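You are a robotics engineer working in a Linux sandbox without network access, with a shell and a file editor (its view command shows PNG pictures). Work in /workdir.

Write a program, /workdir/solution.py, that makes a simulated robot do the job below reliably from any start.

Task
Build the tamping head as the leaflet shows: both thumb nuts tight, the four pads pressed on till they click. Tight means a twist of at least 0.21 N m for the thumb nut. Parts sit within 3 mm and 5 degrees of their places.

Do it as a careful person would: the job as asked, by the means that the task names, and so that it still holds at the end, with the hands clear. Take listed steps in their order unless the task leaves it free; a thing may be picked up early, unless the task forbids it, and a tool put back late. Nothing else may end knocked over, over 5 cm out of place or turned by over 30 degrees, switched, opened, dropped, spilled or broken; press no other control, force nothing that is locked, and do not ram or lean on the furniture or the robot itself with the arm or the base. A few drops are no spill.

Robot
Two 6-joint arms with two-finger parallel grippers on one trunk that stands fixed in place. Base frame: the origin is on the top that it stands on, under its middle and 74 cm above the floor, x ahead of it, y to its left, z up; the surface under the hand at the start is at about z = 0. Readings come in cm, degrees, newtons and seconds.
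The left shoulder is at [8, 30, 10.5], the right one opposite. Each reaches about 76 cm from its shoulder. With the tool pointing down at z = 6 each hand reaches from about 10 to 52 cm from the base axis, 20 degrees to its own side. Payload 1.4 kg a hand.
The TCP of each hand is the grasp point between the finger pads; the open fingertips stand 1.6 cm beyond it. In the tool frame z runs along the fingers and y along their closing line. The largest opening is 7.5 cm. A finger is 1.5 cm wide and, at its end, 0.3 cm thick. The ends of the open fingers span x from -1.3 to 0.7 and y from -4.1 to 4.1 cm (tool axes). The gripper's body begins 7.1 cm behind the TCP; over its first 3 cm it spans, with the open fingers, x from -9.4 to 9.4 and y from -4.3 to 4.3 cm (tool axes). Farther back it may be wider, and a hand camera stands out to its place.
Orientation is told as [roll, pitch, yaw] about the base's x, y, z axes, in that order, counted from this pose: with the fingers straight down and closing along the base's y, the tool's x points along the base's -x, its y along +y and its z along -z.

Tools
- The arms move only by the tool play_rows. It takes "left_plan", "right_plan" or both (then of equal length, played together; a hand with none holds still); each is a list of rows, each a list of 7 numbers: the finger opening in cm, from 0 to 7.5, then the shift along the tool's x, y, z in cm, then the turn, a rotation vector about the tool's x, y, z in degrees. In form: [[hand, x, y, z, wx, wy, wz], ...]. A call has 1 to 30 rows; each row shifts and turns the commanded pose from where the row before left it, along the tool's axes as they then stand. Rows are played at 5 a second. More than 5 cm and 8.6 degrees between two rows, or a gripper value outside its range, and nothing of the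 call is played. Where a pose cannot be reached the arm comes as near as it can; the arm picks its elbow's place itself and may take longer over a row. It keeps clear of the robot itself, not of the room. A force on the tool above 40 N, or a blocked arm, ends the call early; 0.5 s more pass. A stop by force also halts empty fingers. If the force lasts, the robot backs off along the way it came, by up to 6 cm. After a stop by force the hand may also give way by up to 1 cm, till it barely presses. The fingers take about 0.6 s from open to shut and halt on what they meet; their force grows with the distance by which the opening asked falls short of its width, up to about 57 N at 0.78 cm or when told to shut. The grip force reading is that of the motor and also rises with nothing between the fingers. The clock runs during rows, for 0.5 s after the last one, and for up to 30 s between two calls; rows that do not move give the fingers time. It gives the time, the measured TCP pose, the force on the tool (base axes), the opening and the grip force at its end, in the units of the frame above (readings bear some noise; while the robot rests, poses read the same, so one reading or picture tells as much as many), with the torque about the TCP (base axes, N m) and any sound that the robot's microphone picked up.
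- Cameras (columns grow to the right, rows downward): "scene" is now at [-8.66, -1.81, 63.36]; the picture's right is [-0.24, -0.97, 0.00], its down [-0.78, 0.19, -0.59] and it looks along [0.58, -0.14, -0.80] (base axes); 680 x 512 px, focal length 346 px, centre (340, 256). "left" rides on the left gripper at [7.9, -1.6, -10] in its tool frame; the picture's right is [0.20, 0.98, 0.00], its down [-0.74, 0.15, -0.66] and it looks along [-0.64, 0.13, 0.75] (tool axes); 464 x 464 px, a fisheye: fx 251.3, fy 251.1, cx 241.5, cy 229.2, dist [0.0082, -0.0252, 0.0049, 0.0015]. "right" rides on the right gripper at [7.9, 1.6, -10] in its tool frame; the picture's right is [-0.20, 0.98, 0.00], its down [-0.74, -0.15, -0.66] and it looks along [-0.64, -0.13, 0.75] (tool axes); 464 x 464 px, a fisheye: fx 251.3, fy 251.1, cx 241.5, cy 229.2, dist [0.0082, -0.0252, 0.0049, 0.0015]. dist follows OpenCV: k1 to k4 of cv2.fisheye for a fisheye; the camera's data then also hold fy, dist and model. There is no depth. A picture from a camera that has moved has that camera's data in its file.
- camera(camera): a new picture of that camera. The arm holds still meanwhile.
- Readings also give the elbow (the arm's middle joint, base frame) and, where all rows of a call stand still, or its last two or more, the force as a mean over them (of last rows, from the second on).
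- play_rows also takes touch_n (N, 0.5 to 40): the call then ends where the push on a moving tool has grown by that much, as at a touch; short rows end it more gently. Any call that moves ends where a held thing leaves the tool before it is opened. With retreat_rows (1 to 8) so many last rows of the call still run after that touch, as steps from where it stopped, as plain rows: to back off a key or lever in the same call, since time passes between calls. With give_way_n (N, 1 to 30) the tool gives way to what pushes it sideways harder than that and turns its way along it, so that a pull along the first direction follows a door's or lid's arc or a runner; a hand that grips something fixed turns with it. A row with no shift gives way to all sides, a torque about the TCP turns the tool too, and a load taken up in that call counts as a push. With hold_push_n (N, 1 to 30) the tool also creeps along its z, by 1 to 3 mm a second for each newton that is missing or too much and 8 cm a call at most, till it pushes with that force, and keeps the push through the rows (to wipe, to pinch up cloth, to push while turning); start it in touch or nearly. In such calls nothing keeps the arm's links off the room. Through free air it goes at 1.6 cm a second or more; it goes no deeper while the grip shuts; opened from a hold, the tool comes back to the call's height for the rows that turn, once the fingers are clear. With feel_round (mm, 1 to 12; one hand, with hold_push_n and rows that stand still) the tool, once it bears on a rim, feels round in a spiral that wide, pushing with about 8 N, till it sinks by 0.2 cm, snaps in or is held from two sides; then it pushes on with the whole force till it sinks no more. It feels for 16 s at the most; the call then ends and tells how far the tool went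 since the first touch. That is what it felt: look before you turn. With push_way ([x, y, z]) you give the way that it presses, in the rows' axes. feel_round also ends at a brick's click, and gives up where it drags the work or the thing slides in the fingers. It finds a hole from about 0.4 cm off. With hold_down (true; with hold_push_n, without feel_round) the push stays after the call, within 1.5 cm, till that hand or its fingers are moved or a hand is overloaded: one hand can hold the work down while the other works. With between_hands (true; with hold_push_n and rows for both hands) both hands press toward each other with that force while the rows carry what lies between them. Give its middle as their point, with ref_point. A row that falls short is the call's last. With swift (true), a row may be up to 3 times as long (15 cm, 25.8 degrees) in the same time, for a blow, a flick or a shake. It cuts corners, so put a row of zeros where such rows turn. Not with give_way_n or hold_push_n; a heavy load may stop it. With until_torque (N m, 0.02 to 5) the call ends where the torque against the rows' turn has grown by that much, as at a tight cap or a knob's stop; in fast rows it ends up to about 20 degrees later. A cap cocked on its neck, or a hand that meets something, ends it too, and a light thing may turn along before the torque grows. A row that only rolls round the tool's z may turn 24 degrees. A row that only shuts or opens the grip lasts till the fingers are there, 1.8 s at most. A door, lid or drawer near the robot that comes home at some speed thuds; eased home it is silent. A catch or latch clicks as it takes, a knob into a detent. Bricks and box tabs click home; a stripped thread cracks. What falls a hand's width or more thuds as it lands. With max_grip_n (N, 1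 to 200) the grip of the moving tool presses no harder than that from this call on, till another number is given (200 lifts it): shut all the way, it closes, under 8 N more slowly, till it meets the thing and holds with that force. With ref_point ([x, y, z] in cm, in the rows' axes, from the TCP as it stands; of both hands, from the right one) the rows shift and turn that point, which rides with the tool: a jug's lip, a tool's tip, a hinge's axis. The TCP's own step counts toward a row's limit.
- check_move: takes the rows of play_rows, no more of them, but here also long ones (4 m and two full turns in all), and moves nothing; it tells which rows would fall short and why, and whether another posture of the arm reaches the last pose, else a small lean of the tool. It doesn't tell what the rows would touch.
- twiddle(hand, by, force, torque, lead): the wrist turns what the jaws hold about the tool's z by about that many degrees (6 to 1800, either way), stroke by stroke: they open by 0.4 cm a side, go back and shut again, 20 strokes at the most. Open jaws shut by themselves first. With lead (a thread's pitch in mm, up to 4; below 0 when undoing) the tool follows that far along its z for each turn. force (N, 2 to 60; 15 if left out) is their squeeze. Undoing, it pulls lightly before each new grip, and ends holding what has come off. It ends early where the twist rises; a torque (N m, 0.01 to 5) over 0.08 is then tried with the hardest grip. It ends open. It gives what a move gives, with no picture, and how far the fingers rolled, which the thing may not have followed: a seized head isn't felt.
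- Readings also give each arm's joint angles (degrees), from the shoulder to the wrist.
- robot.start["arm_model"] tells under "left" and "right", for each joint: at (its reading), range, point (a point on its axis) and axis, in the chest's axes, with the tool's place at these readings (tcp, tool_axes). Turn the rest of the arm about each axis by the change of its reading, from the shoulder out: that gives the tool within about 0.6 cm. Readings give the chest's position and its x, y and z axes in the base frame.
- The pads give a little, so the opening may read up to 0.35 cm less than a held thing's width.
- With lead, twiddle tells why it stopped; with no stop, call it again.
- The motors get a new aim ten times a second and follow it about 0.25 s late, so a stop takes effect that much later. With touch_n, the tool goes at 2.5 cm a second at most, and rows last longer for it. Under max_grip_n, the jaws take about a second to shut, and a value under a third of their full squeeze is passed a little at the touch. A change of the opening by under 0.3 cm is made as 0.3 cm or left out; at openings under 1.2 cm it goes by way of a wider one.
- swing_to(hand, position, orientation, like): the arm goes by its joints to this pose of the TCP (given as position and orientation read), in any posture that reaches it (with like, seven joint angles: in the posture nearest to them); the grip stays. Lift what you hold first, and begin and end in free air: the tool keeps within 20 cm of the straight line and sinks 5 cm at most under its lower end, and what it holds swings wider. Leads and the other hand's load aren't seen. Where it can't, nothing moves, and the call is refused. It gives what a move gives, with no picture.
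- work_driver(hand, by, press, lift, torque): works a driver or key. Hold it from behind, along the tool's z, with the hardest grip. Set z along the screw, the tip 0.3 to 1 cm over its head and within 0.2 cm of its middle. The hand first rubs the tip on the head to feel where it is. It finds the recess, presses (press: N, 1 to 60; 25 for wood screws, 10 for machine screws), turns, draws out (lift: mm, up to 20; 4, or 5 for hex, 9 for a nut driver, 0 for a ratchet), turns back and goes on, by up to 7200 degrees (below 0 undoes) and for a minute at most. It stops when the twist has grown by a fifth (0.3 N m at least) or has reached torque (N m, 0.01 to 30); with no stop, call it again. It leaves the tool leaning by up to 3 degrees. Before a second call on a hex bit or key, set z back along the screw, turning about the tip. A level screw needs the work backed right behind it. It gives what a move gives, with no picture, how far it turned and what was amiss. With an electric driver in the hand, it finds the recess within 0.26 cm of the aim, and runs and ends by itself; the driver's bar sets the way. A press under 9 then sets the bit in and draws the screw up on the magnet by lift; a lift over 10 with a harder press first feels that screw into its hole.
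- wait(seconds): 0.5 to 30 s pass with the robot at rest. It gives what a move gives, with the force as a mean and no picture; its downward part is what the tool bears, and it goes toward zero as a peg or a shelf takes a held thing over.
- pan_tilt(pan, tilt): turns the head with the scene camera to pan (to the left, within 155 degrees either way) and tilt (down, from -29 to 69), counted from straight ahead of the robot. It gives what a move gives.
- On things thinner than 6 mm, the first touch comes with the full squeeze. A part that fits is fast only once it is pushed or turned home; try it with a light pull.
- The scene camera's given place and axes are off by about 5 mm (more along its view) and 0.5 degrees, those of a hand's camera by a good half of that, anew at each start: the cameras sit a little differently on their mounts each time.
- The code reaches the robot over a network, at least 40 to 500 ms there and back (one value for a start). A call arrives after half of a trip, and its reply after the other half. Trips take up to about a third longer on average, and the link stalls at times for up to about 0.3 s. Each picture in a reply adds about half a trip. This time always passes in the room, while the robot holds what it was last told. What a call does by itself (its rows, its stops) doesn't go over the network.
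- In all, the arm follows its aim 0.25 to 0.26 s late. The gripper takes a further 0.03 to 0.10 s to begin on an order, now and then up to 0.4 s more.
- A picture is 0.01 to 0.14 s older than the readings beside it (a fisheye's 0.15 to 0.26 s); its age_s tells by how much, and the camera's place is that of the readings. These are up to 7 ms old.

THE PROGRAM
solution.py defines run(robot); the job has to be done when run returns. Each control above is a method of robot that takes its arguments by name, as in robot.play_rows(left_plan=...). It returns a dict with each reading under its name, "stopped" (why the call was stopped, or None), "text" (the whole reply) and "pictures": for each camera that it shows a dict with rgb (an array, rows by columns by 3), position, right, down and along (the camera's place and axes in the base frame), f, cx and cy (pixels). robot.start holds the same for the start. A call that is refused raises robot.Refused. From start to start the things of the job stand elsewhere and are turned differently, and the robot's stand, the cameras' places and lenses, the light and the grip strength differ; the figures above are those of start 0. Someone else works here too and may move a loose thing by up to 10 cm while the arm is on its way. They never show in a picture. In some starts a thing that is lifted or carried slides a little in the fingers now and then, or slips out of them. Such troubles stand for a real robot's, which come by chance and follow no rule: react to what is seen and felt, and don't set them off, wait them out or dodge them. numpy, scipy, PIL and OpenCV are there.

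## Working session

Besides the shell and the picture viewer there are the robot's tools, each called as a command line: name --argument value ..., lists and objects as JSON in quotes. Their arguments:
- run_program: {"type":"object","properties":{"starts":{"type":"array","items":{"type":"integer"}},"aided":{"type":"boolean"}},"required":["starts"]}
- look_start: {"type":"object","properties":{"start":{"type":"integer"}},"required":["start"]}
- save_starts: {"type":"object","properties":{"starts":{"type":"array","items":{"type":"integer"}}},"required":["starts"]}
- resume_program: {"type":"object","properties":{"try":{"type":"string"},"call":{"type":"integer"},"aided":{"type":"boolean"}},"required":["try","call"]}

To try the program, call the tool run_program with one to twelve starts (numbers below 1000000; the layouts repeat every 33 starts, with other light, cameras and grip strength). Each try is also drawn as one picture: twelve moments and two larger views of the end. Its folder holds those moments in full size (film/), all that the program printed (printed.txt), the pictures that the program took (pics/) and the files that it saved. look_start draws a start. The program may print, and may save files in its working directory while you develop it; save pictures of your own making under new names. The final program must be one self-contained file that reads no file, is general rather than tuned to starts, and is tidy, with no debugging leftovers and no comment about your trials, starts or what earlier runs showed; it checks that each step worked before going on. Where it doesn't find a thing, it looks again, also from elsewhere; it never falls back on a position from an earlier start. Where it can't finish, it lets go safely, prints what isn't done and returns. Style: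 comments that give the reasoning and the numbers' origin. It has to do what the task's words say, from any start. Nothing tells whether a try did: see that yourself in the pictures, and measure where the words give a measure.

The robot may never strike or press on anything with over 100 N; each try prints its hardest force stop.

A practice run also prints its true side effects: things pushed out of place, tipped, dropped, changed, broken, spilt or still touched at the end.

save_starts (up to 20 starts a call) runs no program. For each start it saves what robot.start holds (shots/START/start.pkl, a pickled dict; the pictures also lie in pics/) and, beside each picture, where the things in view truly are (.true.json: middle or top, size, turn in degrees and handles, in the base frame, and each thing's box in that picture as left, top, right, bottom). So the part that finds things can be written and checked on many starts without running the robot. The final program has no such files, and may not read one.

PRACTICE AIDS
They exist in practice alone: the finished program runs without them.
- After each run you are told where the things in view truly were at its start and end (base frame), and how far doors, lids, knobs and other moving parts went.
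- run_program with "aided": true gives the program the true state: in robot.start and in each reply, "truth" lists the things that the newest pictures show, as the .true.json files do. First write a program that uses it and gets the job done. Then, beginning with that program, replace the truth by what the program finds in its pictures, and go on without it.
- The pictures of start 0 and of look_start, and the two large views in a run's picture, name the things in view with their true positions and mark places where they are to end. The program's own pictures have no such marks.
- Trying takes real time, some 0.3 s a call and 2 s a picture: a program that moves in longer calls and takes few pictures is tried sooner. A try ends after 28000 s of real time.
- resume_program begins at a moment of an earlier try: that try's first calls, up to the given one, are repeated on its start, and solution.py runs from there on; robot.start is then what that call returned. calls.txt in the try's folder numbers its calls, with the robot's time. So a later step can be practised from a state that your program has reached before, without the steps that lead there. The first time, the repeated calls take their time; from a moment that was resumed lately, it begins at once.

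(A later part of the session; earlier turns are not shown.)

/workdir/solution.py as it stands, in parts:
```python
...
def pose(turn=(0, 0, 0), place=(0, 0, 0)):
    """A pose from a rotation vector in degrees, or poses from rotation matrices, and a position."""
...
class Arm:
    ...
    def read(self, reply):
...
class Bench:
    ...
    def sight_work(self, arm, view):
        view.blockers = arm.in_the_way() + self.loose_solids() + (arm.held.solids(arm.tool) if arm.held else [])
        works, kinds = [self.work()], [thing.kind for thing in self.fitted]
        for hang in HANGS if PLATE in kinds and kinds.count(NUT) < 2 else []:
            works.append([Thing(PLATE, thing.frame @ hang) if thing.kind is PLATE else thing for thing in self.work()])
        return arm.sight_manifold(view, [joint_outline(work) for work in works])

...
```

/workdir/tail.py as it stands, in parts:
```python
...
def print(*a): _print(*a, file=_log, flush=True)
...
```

```bash
cd /workdir && sed -n 1840,2360p solution.py
```

```text
            for part in self.parts(kind):
                self.visit(part.site)
            cost, *move = self.onward(kind, seats)
        if cost == np.inf:
            cost, *move = self.clearing(kind)
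        if cost == np.inf and self.shove(kind):
            cost, *move = self.onward(kind, seats)
        if cost == np.inf:
            self.mislaid = True
            raise Trouble(f'no arm can get a {kind.name} to its place')
        return move

    def easiest(self, arm, costs, tools):
        """Of tool poses with their efforts, the number of the best one that is not far to turn to."""
        if costs.min() == np.inf:
            raise Trouble(f'the {arm.side} hand cannot get there')
        return np.argmin(costs + np.nan_to_num(abs(arm.linkage.solve(tools)[:, 5] - arm.joints[5])) / 400)

    # ---- taking

    def track(self, arm, part, tool):
        """Looks at a part from above a tool pose, to see that it is still about there."""
        place, tilt = part.place, part.tilt
        self.travel(arm, overlook(arm, tool, self.obstacles(arm)))
        if part in self.look_around(arm, place):
            self.strike_off(part)
            raise Trouble(f'a {part.kind.name} is not where it was')
        if length(part.place - place) > 4 or part.tilt != tilt:
            raise Trouble(f'a {part.kind.name} rests otherwise than it seemed to')

    def opening_for(self, arm, kind, joints, *without):
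        """The fingers open wide for a part, unless its neighbours are close."""
        gap = room(arm, joints, arm.balls(joints, wide(kind)), self.fixtures(arm, *without), -9, wide(kind))
        return wide(kind) if gap.min() > 0.7 else narrow(kind)

    def pick(self, arm, part, lean):
        kind, tilt = part.kind, part.tilt
        self.attempt = arm, lean, part.place

        def best_grip():
            choice = grips(kind, tilt)[lean]
            return choice[self.easiest(arm, self.picking(arm, part)[lean], part.frame @ choice)]

        tool = part.frame @ best_grip()
        self.make_room(arm, arm.linkage.solve(tool))
        arm.opening = wide(kind)
        self.track(arm, part, tool)
        grip = best_grip()
        arm.anchor()
        postures = np.array([arm.linkage.solve(part.frame @ grip), arm.linkage.above(part.frame @ grip, LIFT)])
        arm.opening = self.opening_for(arm, kind, postures, part)
        self.travel(arm, postures[1])
        span = 10.0 if kind.symmetry else 5.0 if tilt % 180 else 0.0
        for doubt, within, leeway in (part.doubt, 0.3, 2.5), (0.15, 0.1, 1.0):
            place, view = part.place, arm.look()
            # From just over the mat, a part's edges may not show against what lies behind it.
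            there = self.refine(arm, view, part, doubt) or (within < 0.3 and view.eye[2] < 4.5)
            if not there or part.tilt != tilt or length(part.place - place) > leeway:
                self.rise(arm, 2.5)
                self.track(arm, part, tool)
                raise Trouble(f'a {kind.name} is not between the fingers')
            arm.settle(part.frame @ grip, PINCH, 1.0, within, span)
        height = carry(part.frame @ grip, PINCH)[2]
        for _ in range(3):
            arm.lower(PINCH, height)
            if (miss := abs(carry(arm.tool, PINCH)[2] - height)) < 0.17:
                break
        if miss > 0.9:
            raise Trouble(f'the hand does not get down to a {kind.name}')
        arm.set_opening(0, max_grip_n=GRIP)
        if not kind.fills(arm.gap):
            raise Trouble(f'the fingers did not close on a {kind.name}')
        self.loose.remove(part)
        self.stood.append(part.place)
        # The fingers square the part up, save along their faces.
        step = to_step(inv(arm.tool) @ part.frame @ grip)
        arm.held = Thing(kind, to_pose(step * (1, 0, 1, 0, 1, 0)) @ inv(grip))
        self.sight_held(arm, arm.look())
        self.rise(arm, LIFT)
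        self.check_hold(arm)

    def check_hold(self, arm):
        if not arm.held.kind.fills(arm.gap):
            raise Trouble(f'a {arm.held.kind.name} has slipped out of the hand')

    def sight_held(self, arm, view):
        """Finds how the part lies in the hand. It can only slide and turn along the fingers' faces."""
        self.check_hold(arm)
        held, carried = arm.held, Thing(arm.held.kind, arm.tool @ arm.held.frame)
        view.blockers = arm.in_the_way() + self.work_solids(arm) + self.loose_solids()
        closing, falling = np.outer(*[held.frame[1, :3]] * 2), np.outer(*[carried.frame[2, :3]] * 2)
        lever = np.eye(6)
        lever[:3, 3:] = np.radians(np.cross(np.eye(3), carry(inv(held.frame), PINCH)))
        # The picture of a squat part hardly tells a tilt from a shift, and its weight can only draw it straight down.
        sway = 0.35 if held.kind in (NUT, PAD) else 1.0
        sliding = sway ** 2 * (np.eye(3) - closing) + (1 - sway ** 2) * falling
        for slide, turn in (0.2, 2.0), (0.6, 8.0):
            spread = np.zeros((6, 6))
            spread[:3, :3] = 0.04 ** 2 * closing + slide ** 2 * sliding
            spread[3:, 3:] = (sway * turn) ** 2 * closing + 0.4 ** 2 * (np.eye(3) - closing)
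            fit = arm.sight(view, carried.frame, carried.outline, lever @ spread @ lever.T, in_hand=True)
            if fit.good():
                held.frame = inv(arm.tool) @ fit.frame
                return True
        return False

    def rise(self, arm, height):
        """Lifts the hand straight up, or by the shoulder where that is out of reach."""
        try:
            arm.glide(shift(z=height) @ arm.tool)
        except Trouble:
            arm.lower(PINCH, carry(arm.tool, PINCH)[2] + height)

    # ---- putting

    def aim(self, arm):
        """Looks at the part in the hand and at the manifold. Returns the manifold's pose."""
        view, held = arm.look(), arm.held
        before = carry(held.frame, held.kind.balls[:, :3])
        shown = self.sight_held(arm, view) or held.kind is not PLATE
        # Once an end of it hangs as low as the seat's rim, a move to the side would knock that over.
        if not shown or length(carry(held.frame, held.kind.balls[:, :3]) - before).max() > HOVER - 0.2:
            raise Trouble(f'a {held.kind.name} has slid in the fingers')
        seen = self.sight_work(arm, view)
        return seen

    def aside(self, arm, tool):
        """The plate hides what is under it. A posture beside a tool pose that shows enough of it."""
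        across = carry(arm.manifold, Y) - arm.manifold[:3, 3]
        outline, choices = joint_outline(self.work()), []
        for distance in 5, -5, 7, -7, 2.5, -2.5, 0:
            moved = shift(*distance * across) @ tool
            joints, camera = arm.linkage.solve(moved), moved @ arm.mount
            if distance and not (arm.linkage.leeway(joints - arm.errors[:6]) > 1.5 and room(
                    arm, joints, arm.balls(joints, arm.gap, arm.held), self.fixtures(arm), 0, arm.gap) > 0.5):
                continue
            points = carry(arm.manifold, outline(carry(inv(arm.manifold), camera[:3, 3]))[:, :3])
            blockers = [solid.at(moved) for solid in finger_solids(arm.gap) + [PALM]] + arm.held.solids(moved)
            shown = ~hidden(blockers, camera[:3, 3], points) & (off_axis(camera, points[:, None]) < 50)
            choices.append((min(shown.sum(), 85), joints))
        return max(choices, key=lambda choice: choice[0])[1]

    def bring(self, arm, seat):
        """Carries the held part over a seat. Returns the seat, turned as suits the arm."""
        kind, lift = arm.held.kind, ENTRY[arm.held.kind] + HOVER
        seats = seat @ spins(kind)
        tools = arm.manifold @ seats @ inv(arm.held.frame)
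        best = self.easiest(arm, effort(arm, tools, lift, narrow(kind), self.fixtures(arm), lenient=True), tools)
        tool = shift(z=lift) @ tools[best]
        joints = self.aside(arm, tool) if kind is PLATE else arm.linkage.solve(tool)
        self.make_room(arm, joints)
        self.travel(arm, joints)
        return seats[best]

    def height(self, arm, goal):
        return (arm.tool @ arm.held.frame)[2, 3] - goal[2, 3]

    def enter(self, arm, seat, misses):
        """Tries to get the held part started on its seat. Returns its goal as found, or None. Barrels and rods
        stand loose and tip at a push from the side, so it only dips straight down, and lifts to try again."""
        held, entry = arm.held, ENTRY[arm.held.kind]
        span = 7.0 if held.kind.symmetry else 0.0
        seen = self.aim(arm)
        if seen is None:
            self.find_manifold()
            raise Trouble('the manifold is not where it was')
        arm.settle(shift(z=entry) @ seen @ seat @ inv(held.frame), held.place, 0.8, 0.3, span)
        again = None if held.kind is PLATE else self.aim(arm)  # the plate now hides the manifold
        goal = (seen if again is None else again) @ seat
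        for _ in range(6):
            offset = likeliest(misses)
            arm.settle(shift(*offset + entry * Z) @ goal @ inv(held.frame), held.place, 0.8, 0.07, span)
            for depth in 0.9, 1.3, 1.8:  # on, if it was friction that stopped the shoulder, or a chamfer
                arm.lower(held.place, goal[2, 3] + entry - depth, free=False)
                sunk = entry - self.height(arm, goal)
                if sunk > 0.5 or (sunk < 0.22 and arm.pressing() > 0.5):
                    break
            self.check_hold(arm)
            landed = (carry(arm.tool, held.place) - goal[:3, 3]) * (1, 1, 0)
            if length(landed - offset) > 0.7:
                raise Trouble(f'something is in the way of a {held.kind.name}')
            misses.append(offset)
            if sunk > 0.45:
                # The plate may have dragged the rods aside, or they may have led it.
                return shift(*((landed + offset) / 2 if held.kind is PLATE else landed)) @ goal
            arm.lower(held.place, goal[2, 3] + entry + 0.9)
        return None

    def sink(self, arm, goal):
        """Lowers the held part onto its goal in short steps, so that a jam meets little force.
        Tells whether it got there."""
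        stalls = 0
        while (before := self.height(arm, goal)) > 0.15 and stalls < 2:
            arm.glide(shift(z=max(before - 1.2, -0.35)) @ goal @ inv(arm.held.frame), 0.4, free=False)
            stalls = stalls + 1 if self.height(arm, goal) > before - 0.2 else 0
        return self.height(arm, goal) < (0.6 if arm.held.kind is PLATE else 0.45)  # the plate may hang wedged

    def let_go(self, arm):
        kind = arm.held.kind
        arm.relax()
        arm.set_opening(self.opening_for(arm, kind, arm.joints[None]))
        arm.held = None
        self.rise(arm, LIFT)

    def set_down(self, arm, spot):
        """Puts the held part down on a free spot of the mat."""
        kind = spot.kind
        frames = spot.frame @ spins(kind)
        tools = frames @ inv(arm.held.frame)
        best = self.easiest(arm, effort(arm, tools, LIFT, narrow(kind), self.fixtures(arm), False, True), tools)
        self.make_room(arm, arm.linkage.solve(tools[best]))
        self.travel(arm, overlook(arm, tools[best], self.obstacles(arm)))
        self.look_around(arm, spot.place)
        if clearance((carry(spot.frame, kind.balls[:, :3]), kind.balls[:, 3]), self.loose_solids(), -9) < 1.5:
            raise Trouble('a spot on the mat is no longer free')
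        self.travel(arm, arm.linkage.above(tools[best], LIFT))
        self.sight_held(arm, arm.look())
        arm.glide(shift(z=1.3) @ frames[best] @ inv(arm.held.frame), 0.5)
        while (before := self.height(arm, frames[best])) > -1.2:  # down till the mat bears it
            arm.glide(shift(z=before - 0.8) @ frames[best] @ inv(arm.held.frame), 0.4, free=False)
            if self.height(arm, frames[best]) > before - 0.25:
                break
        frame = arm.tool @ arm.held.frame @ inv(spins(kind)[best])
        part = Thing(kind, levelled(frame, spot.tilt, spot.place[2]), 0.5)
        self.let_go(arm)
        self.loose.append(part)


# ---------------------------------------------------------------------------- the job

# The seats on the manifold, in the leaflet's order.
SEATS = {kind: [shift(x, 0, z) for x in xs] for kind, xs, z in [
    (BARREL, PORTS, DECK), (ROD, PORTS, SPIGOT_TOP), (PLATE, [0], BARREL_TOP), (NUT, STUDS, PLATE_TOP),
    (PAD, PORTS, ROD_TOP - SOCKET)]}
THREAD = 0.125  # cm for each turn (M8)
NUT_START = 0.75  # how high over the plate a nut comes to rest on its stud, unturned
NUT_PINCH = 1.2
NUT_OPENING = 4.5
STROKE_STEP = 8  # degrees
# The twist as read, in N m: 0.21 are asked for, and the wrist's friction adds 0.08. A weak grip may slip
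# before TIGHT is reached; then FIRM has to do.
TIGHT = 0.36
FIRM = 0.31


class Job(Handling):

    def vacant(self, kind):
        taken = [thing.place[0] for thing in self.fitted if thing.kind is kind]
        return [seat for seat in SEATS[kind] if seat[0, 3] not in taken]

    def fit(self, kind, left):
        """Fits a part of this kind, so that so many of its seats are left."""
        for _ in range(6):
            if len(self.vacant(kind)) <= left:
                return
            if self.mislaid or not self.parts(kind):
                self.search(kind)
            self.calibrate_arms()
            arm, part, lean, target = self.plan(kind, self.vacant(kind))
            self.pick(arm, part, lean)
            if isinstance(target, Thing):
                self.attempt = arm, lean, target.place
                self.set_down(arm, target)
            else:
                self.attempt = arm, lean, carry(arm.manifold, target[:3, 3])
                self.join(arm, target)
        raise Trouble(f'a {kind.name} does not get within reach of its place')

    def join(self, arm, seat):
        kind, misses, arm.clicked = arm.held.kind, [], False
        for _ in range(4):
            goal = self.enter(arm, self.bring(arm, seat), misses)
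            if goal is None:
                continue
            if kind is NUT or (self.press(arm) if kind is PAD else self.sink(arm, goal)):
                break
            self.rise(arm, ENTRY[kind] + HOVER - self.height(arm, goal))
            if kind is PAD:  # the push has tilted it in the fingers, so it has to be taken anew
                raise Trouble('a pad does not click')
        else:
            raise Trouble(f'a {kind.name} does not go home')
        part = Thing(kind, shift(z=NUT_START * (kind is NUT)) @ seat)
        self.let_go(arm)
        self.fitted.append(part)
        self.confirm(arm, part)

    def confirm(self, arm, part):
        """Checks that a fitted part is on its seat, from here or else from farther off."""
        if self.inspect(arm, part):
            return
        around = carry(arm.manifold, part.place + part.kind.top * Z) + 7 * circle(4)
        for joints in lookouts(arm, around, self.obstacles(arm), 3, (14, 24)):
            self.travel(arm, joints)
            if self.inspect(arm, part):
                return
        self.fitted.remove(part)
        self.mislaid = True
        raise Trouble(f'a {part.kind.name} has not stayed in its place')

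    def inspect(self, arm, part):
        """Whether a fitted part is seen in its place; against the bright manifold it may seem 0.5 cm off."""
        view = arm.look()
        seen = self.sight_work(arm, view)
        frame = (arm.manifold if seen is None else seen) @ part.frame
        view.blockers = arm.in_the_way() + self.work_solids(arm, part)
        fit = view.find(frame, part.kind.outline, deviations(0.2, 0.2, 0.3, 2, 2, 1))
        return fit.good(0.45, 12) and length(fit.frame[:3, 3] - frame[:3, 3]) < 0.75

    def press(self, arm):
        """Presses the held pad down ever harder. Tells whether it clicked."""
        for force in (6, 12, 18, 24, 28, 32):
            if arm.clicked:
                break
            command = arm.bearing(carry(arm.tool, arm.held.place), -force * Z)
            arm.steady(list(np.linspace(arm.command, command, 4)[1:]), free=False)
        return arm.clicked

    # ---- the nuts

    def stroke(self, nut):
        """An arm and its tool poses, in the nut's frame, for the longest clockwise stroke. The wrist's
        last axis passes beside the fingers, so the whole arm has to circle the stud."""
        leans = np.arange(-10, 41, 10)
        heights = NUT_PINCH + np.maximum(leans, 0) / 80  # a leaning finger's front corner dips towards the plate
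        pinches = pose(turns(Y, -leans) @ DOWN, np.outer(heights, Z)) @ shift(0, 0, -PINCH[2])
        tools = pose(turns(Z, -np.arange(0, 720, STROKE_STEP))) @ pinches[:, None]
        best = (0,)
        for arm in self.ready_arms():
            frame = arm.manifold @ shift(nut.place[0], 0, PLATE_TOP)
            costs = effort(arm, frame @ tools, NUT_START + 1.6, NUT_OPENING, self.fixtures(arm, nut))
            costs += self.wariness(arm, carry(arm.manifold, nut.place))[np.searchsorted(LEANS, leans), None]
            joints = arm.linkage.solve(frame @ tools)
            for lean, cost, row, postures in zip(leans, costs, tools, joints):
                smooth = np.isfinite(cost[:-1] + cost[1:]) & (np.nan_to_num(abs(np.diff(postures, axis=0))).max(1) < 20)
                for first in range(360 // STROKE_STEP):
                    count = np.argmin(np.r_[smooth[first:first + 27], False])
                    if count > 2:
                        merit = count / (1 + abs(lean) / 80 + cost[first:first + count + 1].mean() / 20)
                        best = max(best, (merit, arm, lean, row[first:first + count + 1]), key=lambda entry: entry[0])
        if not best[0]:
            raise Trouble('no arm can turn a thumb nut')
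        _, arm, lean, tools = best
        self.attempt = arm, np.searchsorted(LEANS, lean), carry(arm.manifold, nut.place)
        return arm, tools

    def reach_nut(self, nut):
        """Brings open fingers over a nut. Returns the arm and the tool poses of its stroke."""
        arm, tools = self.stroke(nut)
        hover = arm.linkage.solve(shift(z=1.6) @ arm.manifold @ nut.frame @ tools[0])
        self.make_room(arm, hover)
        arm.opening = NUT_OPENING
        self.travel(arm, hover)
        arm.anchor()
        if not self.inspect(arm, nut):
            raise Trouble('a thumb nut is not to be seen on its stud')
        arm.settle(arm.manifold @ nut.frame @ tools[0], PINCH, 0.8, 0.2)
        return arm, tools

    def grip_nut(self, arm, nut, tools, force):
        """Centres the fingers on a nut and shuts them. Returns the postures of the stroke."""
        tools = arm.manifold @ nut.frame @ tools
        pinch = carry(tools[0], PINCH)
        if length((carry(arm.tool, PINCH) - pinch)[:2]) > 0.25:
            arm.settle(tools[0], PINCH, 0, 0.15)
        for _ in range(2):
            if abs(carry(arm.tool, PINCH)[2] - pinch[2]) > 0.22:
                arm.lower(PINCH, pinch[2])
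        arm.set_opening(0, max_grip_n=force)
        if not NUT.fills(arm.gap):
            raise Trouble('the fingers did not close on a thumb nut')
        return arm.linkage.solve(tools)

    def release_nut(self, arm, nut, tools, path):
        """Opens the fingers and takes them back to the start of the stroke. Returns how far they had got."""
        steps = np.argmin(length(path - arm.joints))
        nut.frame[2, 3] = max(nut.place[2] - THREAD * steps * STROKE_STEP / 360, PLATE_TOP)
        if not NUT.fills(arm.gap):
            raise Trouble('the fingers slipped off a thumb nut')
        arm.relax()
        arm.set_opening(NUT_OPENING)
        arm.anchor()  # the command drifts by some 0.2 degrees a stroke
        arm.follow(arm.linkage.solve(arm.manifold @ nut.frame @ tools[steps::-1]))
        return steps * STROKE_STEP

    def twist_on(self, arm, nut, tools):
        """Turns the gripped nut on in small steps, each by what the wrist's twist still lacks. Returns the
        twist that it stands, as a mean of four readings, since they scatter by 0.04 N m."""
        angle, twists = 0, [0, 0, 0]
        while len(twists) < 19 and np.mean(twists[-4:]) <= TIGHT and angle < STROKE_STEP * (len(tools) - 2):
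            angle += np.clip((TIGHT + 0.1 - twists[-1]) / STIFFNESS[5], 0, 2.2)
            arm.play(arm.lead([arm.linkage.solve(arm.manifold @ nut.frame @ pose((0, 0, -angle)) @ tools[0])]) * 3)
            twists.append(arm.reply[arm.side + '_wrist_torque'][2])
        return np.mean(twists[-4:])

    def screw(self, nut, gap=-np.inf):
        """Turns a nut down till it is tight or, counting the turns, till a gap is left between it and the
        plate. Returns the angle that it went."""
        arm, tools = self.reach_nut(nut)
        total, stops, tight = 0, 0, False
        while total < 9 * 360 and stops < 6:
            steps = int(min((nut.place[2] - PLATE_TOP - gap) / THREAD * 360 / STROKE_STEP, len(tools) - 1))
            if tight or steps < 2:
                self.rise(arm, 2.0)
                return total
            # This grip slips before the thread could strip.
            path = self.grip_nut(arm, nut, tools[:steps + 1], 35)
            free = arm.play(arm.lead(path[1:]), until_torque=0.25)
            angle = self.release_nut(arm, nut, tools, path)
            stops += not free or angle == 0
            if not free:
                path = self.grip_nut(arm, nut, tools, 200)
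                tight = self.twist_on(arm, nut, tools) > (TIGHT if stops < 3 else FIRM)
                angle += self.release_nut(arm, nut, tools, path)
            total += angle
            if tight:
                nut.frame[2, 3] = PLATE_TOP
        raise Trouble('a thumb nut does not get tight')

    def fasten(self):
        """The studs stand outside the barrels, so a nut that is run home alone levers the plate's other
        end up. So the first nut stops just short; then they are tightened in turn, till one no longer gives."""
        first, second = (thing for thing in self.fitted if thing.kind is NUT)
        self.persist(self.screw, first, 0.04)
        for number, nut in enumerate([second, first] * 3):
            if self.persist(self.screw, nut) < 45 and number > 1:
                return
        raise Trouble('the thumb nuts keep coming loose')

    # ---- the whole

    def recover(self):
        """Gets the hands clear and empty after a step has failed."""
        if self.attempt:
            self.setbacks.append(self.attempt)
        self.attempt = None
        for arm in self.arms:
            if arm.held and not arm.held.kind.fills(arm.gap):
                arm.held, self.mislaid = None, True
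                self.slipped.append(arm.tool[:3, 3] * (1, 1, 0))
            if not arm.held and arm.opening == 0:
                arm.relax()
                arm.set_opening(min(arm.gap + 1.5, WIDE_OPEN))
            for _ in range(4):
                centres, radii = arm.balls(arm.joints, arm.gap, arm.held)
                if clearance((centres, radii), self.loose_solids() + self.work_solids(arm)) < 1.2:
                    self.rise(arm, 1.5)
            if arm.held:
                self.set_down(arm, self.handiest(arm))

    def handiest(self, arm):
        """The easiest spot for the held part, upright if that can be."""
        kind = arm.held.kind
        spots = [spot for tilt in kind.tilts[:2] for spot in self.spots(kind, 40, tilt)]
        return min(spots, key=lambda spot: spot.tilt + effort(
            arm, spot.frame @ spins(kind) @ inv(arm.held.frame), LIFT, narrow(kind), self.fixtures(arm), False).min())

    def persist(self, step, *arguments):
        """Does a step; when it fails, puts things right and takes it up again."""
        for number in range(8):
            try:
                if number:
                    self.recover()
                result, self.attempt = step(*arguments), None
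                return result
            except Trouble as trouble:
                reason = str(trouble)
            except ValueError:  # a pose that is out of reach has no joint angles to plan with
                reason = 'a move could not be worked out'
            print(f'A step has failed, as {reason}.')
        raise Trouble(reason)

    def calibrate_arms(self):
        if not self.ready_arms():
            for arm in self.arms:
                self.calibrate(arm)
        if not self.ready_arms():
            self.find_manifold()
            raise Trouble("the hands' cameras do not make out the manifold")

    def get_ready(self):
        for arm in self.arms:
            arm.anchor()
        self.survey()
        for arm in self.arms:
            if not arm.calibrated:
                self.calibrate(arm)

    def fit_all(self, kind):
        for left in reversed(range(len(SEATS[kind]))):
            self.persist(self.fit, kind, left)

    def withdraw(self):
        """Puts down what is still in a hand and gets both hands clear."""
        self.recover()
        for arm in self.arms:
            self.park(arm)


def run(robot):
    job = Job(robot)
    steps = [('looking the bench over', job.persist, job.get_ready),
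             ('fitting the barrels', job.fit_all, BARREL),
             ('fitting the piston rods', job.fit_all, ROD),
             ('fitting the guide plate', job.fit_all, PLATE),
             ('starting the thumb nuts', job.fit_all, NUT),
             ('tightening the thumb nuts', job.fasten),
             ('pressing the pads on', job.fit_all, PAD)]
    for number, (_, step, *arguments) in enumerate(steps):
        try:
            step(*arguments)
        except Trouble as trouble:
            print(f"Giving up, as {trouble}. Not done: {', '.join(name for name, *_ in steps[number:])}.")
            break
    else:
        print('The tamping head is built.')
    try:
        job.persist(job.withdraw)
    except Trouble as trouble:
        print(f'The hands could not be withdrawn, as {trouble}.')
```

```bash
cd /workdir && cat build.sh && grep -n -B3 -A4 "seen = self.sight_work(arm, view)$" src/*.py | sed -n 1,60p; grep -c DBG src/*.py
```

```text
#!/bin/bash
# build.sh -> final solution.py ; build.sh exp.py -> with the dev harness and an experiment
cd /workdir
if [ -n "$1" ]; then cat src/[0-9]*.py tail.py "$@" > solution.py; else cat src/[0-9]*.py | grep -v '#DBG$' > solution.py; fi
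python -m py_compile solution.py
src/8b_handling.py-298-        if not shown or length(carry(held.frame, held.kind.balls[:, :3]) - before).max() > HOVER - 0.2:
src/8b_handling.py-299-            raise Trouble(f'a {held.kind.name} has slid in the fingers')
src/8b_handling.py-300-        old = arm.manifold  #DBG
src/8b_handling.py:301:        seen = self.sight_work(arm, view)
src/8b_handling.py-302-        print('  work', None if seen is None else to_step(inv(old) @ seen), *['%.2f/%d' % (f['share'], f['count']) for f in view.rec['fits'] if f['name'] == 'outline'])  #DBG
src/8b_handling.py-303-        return seen
src/8b_handling.py-304-
src/8b_handling.py-305-    def aside(self, arm, tool):
--
src/9_job.py-76-    def inspect(self, arm, part):
src/9_job.py-77-        """Whether a fitted part is seen in its place; against the bright manifold it may seem 0.5 cm off."""
src/9_job.py-78-        view = arm.look()
src/9_job.py:79:        seen = self.sight_work(arm, view)
src/9_job.py-80-        frame = (arm.manifold if seen is None else seen) @ part.frame
src/9_job.py-81-        view.blockers = arm.in_the_way() + self.work_solids(arm, part)
src/9_job.py-82-        fit = view.find(frame, part.kind.outline, deviations(0.2, 0.2, 0.3, 2, 2, 1))
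src/9_job.py-83-        print('  inspect', seen is not None, to_step(inv(frame) @ fit.frame), '%.2f %d' % (fit.share, fit.count))  #DBG
src/1_geometry.py:0
src/2_parts.py:0
src/3_sight.py:0
src/3b_spot.py:0
src/4_linkage.py:0
src/5_arm.py:1
src/6_belief.py:0
src/7_plan.py:0
src/8_bench.py:5
src/8b_handling.py:11
src/9_job.py:15
```

```bash
cd /workdir && cp solution.py /tmp/before.py && python - <<'EOF'
import re,glob
p='src/8b_handling.py'
s=open(p).read()
old=s[s.index("        old = arm.manifold  #DBG\n"):s.index("        return seen\n")+len("        return seen\n")]
s=s.replace(old,"        return self.sight_work(arm, view)\n")
s=s.replace('Returns the manifold\'s pose."""\n        view, held','Returns the manifold\'s pose, or None."""\n        view, held')
open(p,'w').write(s)
for f in sorted(glob.glob('src/[0-9]*.py')):
    t=open(f).read()
    u=t.rstrip('\n')+'\n'
    if u!=t: print('trim',f); open(f,'w').write(u)
EOF
./build.sh && python lint.py && diff /tmp/before.py solution.py; python - <<'EOF'
import re
s=open('/workdir/solution.py').read()
print('triple blanks',len(re.findall(r'\n\n\n\n',s)),'max line',max(map(len,s.splitlines())))
for w in ['open(','truth','pickle','DBG','start 0','trial','TODO','print(']:
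    print(w,[i+1 for i,l in enumerate(s.splitlines()) if w in l])
EOF
grep -n -B3 '^# ------' solution.py | head -70
```

```text
trim src/1_geometry.py
trim src/2_parts.py
trim src/3_sight.py
trim src/6_belief.py
once: []
unused in manifold_outline {'eye'}
unused in leaflet_outline {'eye'}
undefined: set()
2355 lines
148d147
< 
414d412
< 
579d576
< 
1204d1200
< 
1956c1952
<         """Looks at the part in the hand and at the manifold. Returns the manifold's pose."""
---
>         """Looks at the part in the hand and at the manifold. Returns the manifold's pose, or None."""
1963,1964c1959
<         seen = self.sight_work(arm, view)
<         return seen
---
>         return self.sight_work(arm, view)
triple blanks 0 max line 120
open( []
truth []
pickle []
DBG []
start 0 []
trial [1604, 1605, 1609, 1610, 1611]
TODO []
print( [2304, 2347, 2350, 2354]
26-    """A step did not work out."""
27-
28-
29:# ---------------------------------------------------------------------------- geometry
--
145-        result |= solid.hides(eye, points, margin)
146-    return result
147-
148:# ---------------------------------------------------------------------------- the parts
--
410-        return np.vstack(tables)
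411-    return outline
412-
413:# ---------------------------------------------------------------------------- pictures
--
574-        return bool(self.share >= share and self.count >= count)
575-
576-
577:# ---------------------------------------------------------------------------- spotting things
--
689-    return any(solid.distance(b.site + Z / 2) < 1 for a, b in ((one, other), (other, one)) for solid in a.solids())
690-
691-
692:# ---------------------------------------------------------------------------- the arm's build
--
839-    return np.stack(centres, -2), np.r_[np.array(LIMBS)[:, 2], 3.7]
840-
841-
842:# ---------------------------------------------------------------------------- moving an arm
--
1093-        return self.reading + lag + self.trail(self.reading, np.clip(lag / 0.5, -1, 1))
1094-
1095-
1096:# ---------------------------------------------------------------------------- calibration
--
1198-        return view.find(frame, outline, spread + self.doubt(frame, self.rates(frame, in_hand), in_hand))
1199-
1200-
1201:# ---------------------------------------------------------------------------- planning
--
1396-    return joints[chosen]
1397-
1398-
1399:# ---------------------------------------------------------------------------- the bench
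--
1664-            raise Trouble(f'no {kind.name} is to be seen')
1665-
1666-
1667:# ---------------------------------------------------------------------------- handling a part
--
2060-        self.loose.append(part)
2061-
2062-
2063:# ---------------------------------------------------------------------------- the job
```

```bash
cd /workdir && echo >> src/1_geometry.py && echo >> src/2_parts.py && sed -i 's/\btrials\b/rivals/g; s/\btrial\b/rival/g' src/8_bench.py && ./build.sh && python lint.py && diff /tmp/before.py solution.py; python -c "
import sys; sys.path.insert(0,'/workdir'); import solution; print(solution.run)"; rm -rf src_046; cp -r src src_046; cp solution.py final_046.py; md5sum solution.py; python -c "
for s in [200,203,206,209,211,213,216,219,222,225,228,230]: print(s, s%33, end='; ')"
```

```text
once: []
unused in manifold_outline {'eye'}
unused in leaflet_outline {'eye'}
undefined: set()
2357 lines
579d578
< 
1204d1202
< 
1608,1609c1606,1607
<             trials = [arm.sight(view, fit.frame @ shift(x), thing.outline, standing(thing, 0.3)) for x in (-6, 6)]
<             fit = max([fit] + [trial for trial in trials if trial.good(0.45)], key=lambda trial: trial.surplus)
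---
>             rivals = [arm.sight(view, fit.frame @ shift(x), thing.outline, standing(thing, 0.3)) for x in (-6, 6)]
>             fit = max([fit] + [rival for rival in rivals if rival.good(0.45)], key=lambda rival: rival.surplus)
1613,1615c1611,1613
<             trial = arm.sight(view, other.frame, other.outline, standing(other, 1.0))
<             if trial.good(least, 30):
<                 fit, tilt, least = trial, other.tilt, trial.share + (0 if other.tilt else 0.15)
---
>             rival = arm.sight(view, other.frame, other.outline, standing(other, 1.0))
>             if rival.good(least, 30):
>                 fit, tilt, least = rival, other.tilt, rival.share + (0 if other.tilt else 0.15)
1956c1954
<         """Looks at the part in the hand and at the manifold. Returns the manifold's pose."""
---
>         """Looks at the part in the hand and at the manifold. Returns the manifold's pose, or None."""
1963,1964c1961
<         seen = self.sight_work(arm, view)
<         return seen
---
>         return self.sight_work(arm, view)
<function run at 0x7f3500f771a0>
69353748f1d80c63ffd4993767e20e71  solution.py
200 2; 203 5; 206 8; 209 11; 211 13; 213 15; 216 18; 219 21; 222 24; 225 27; 228 30; 230 32; 
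```

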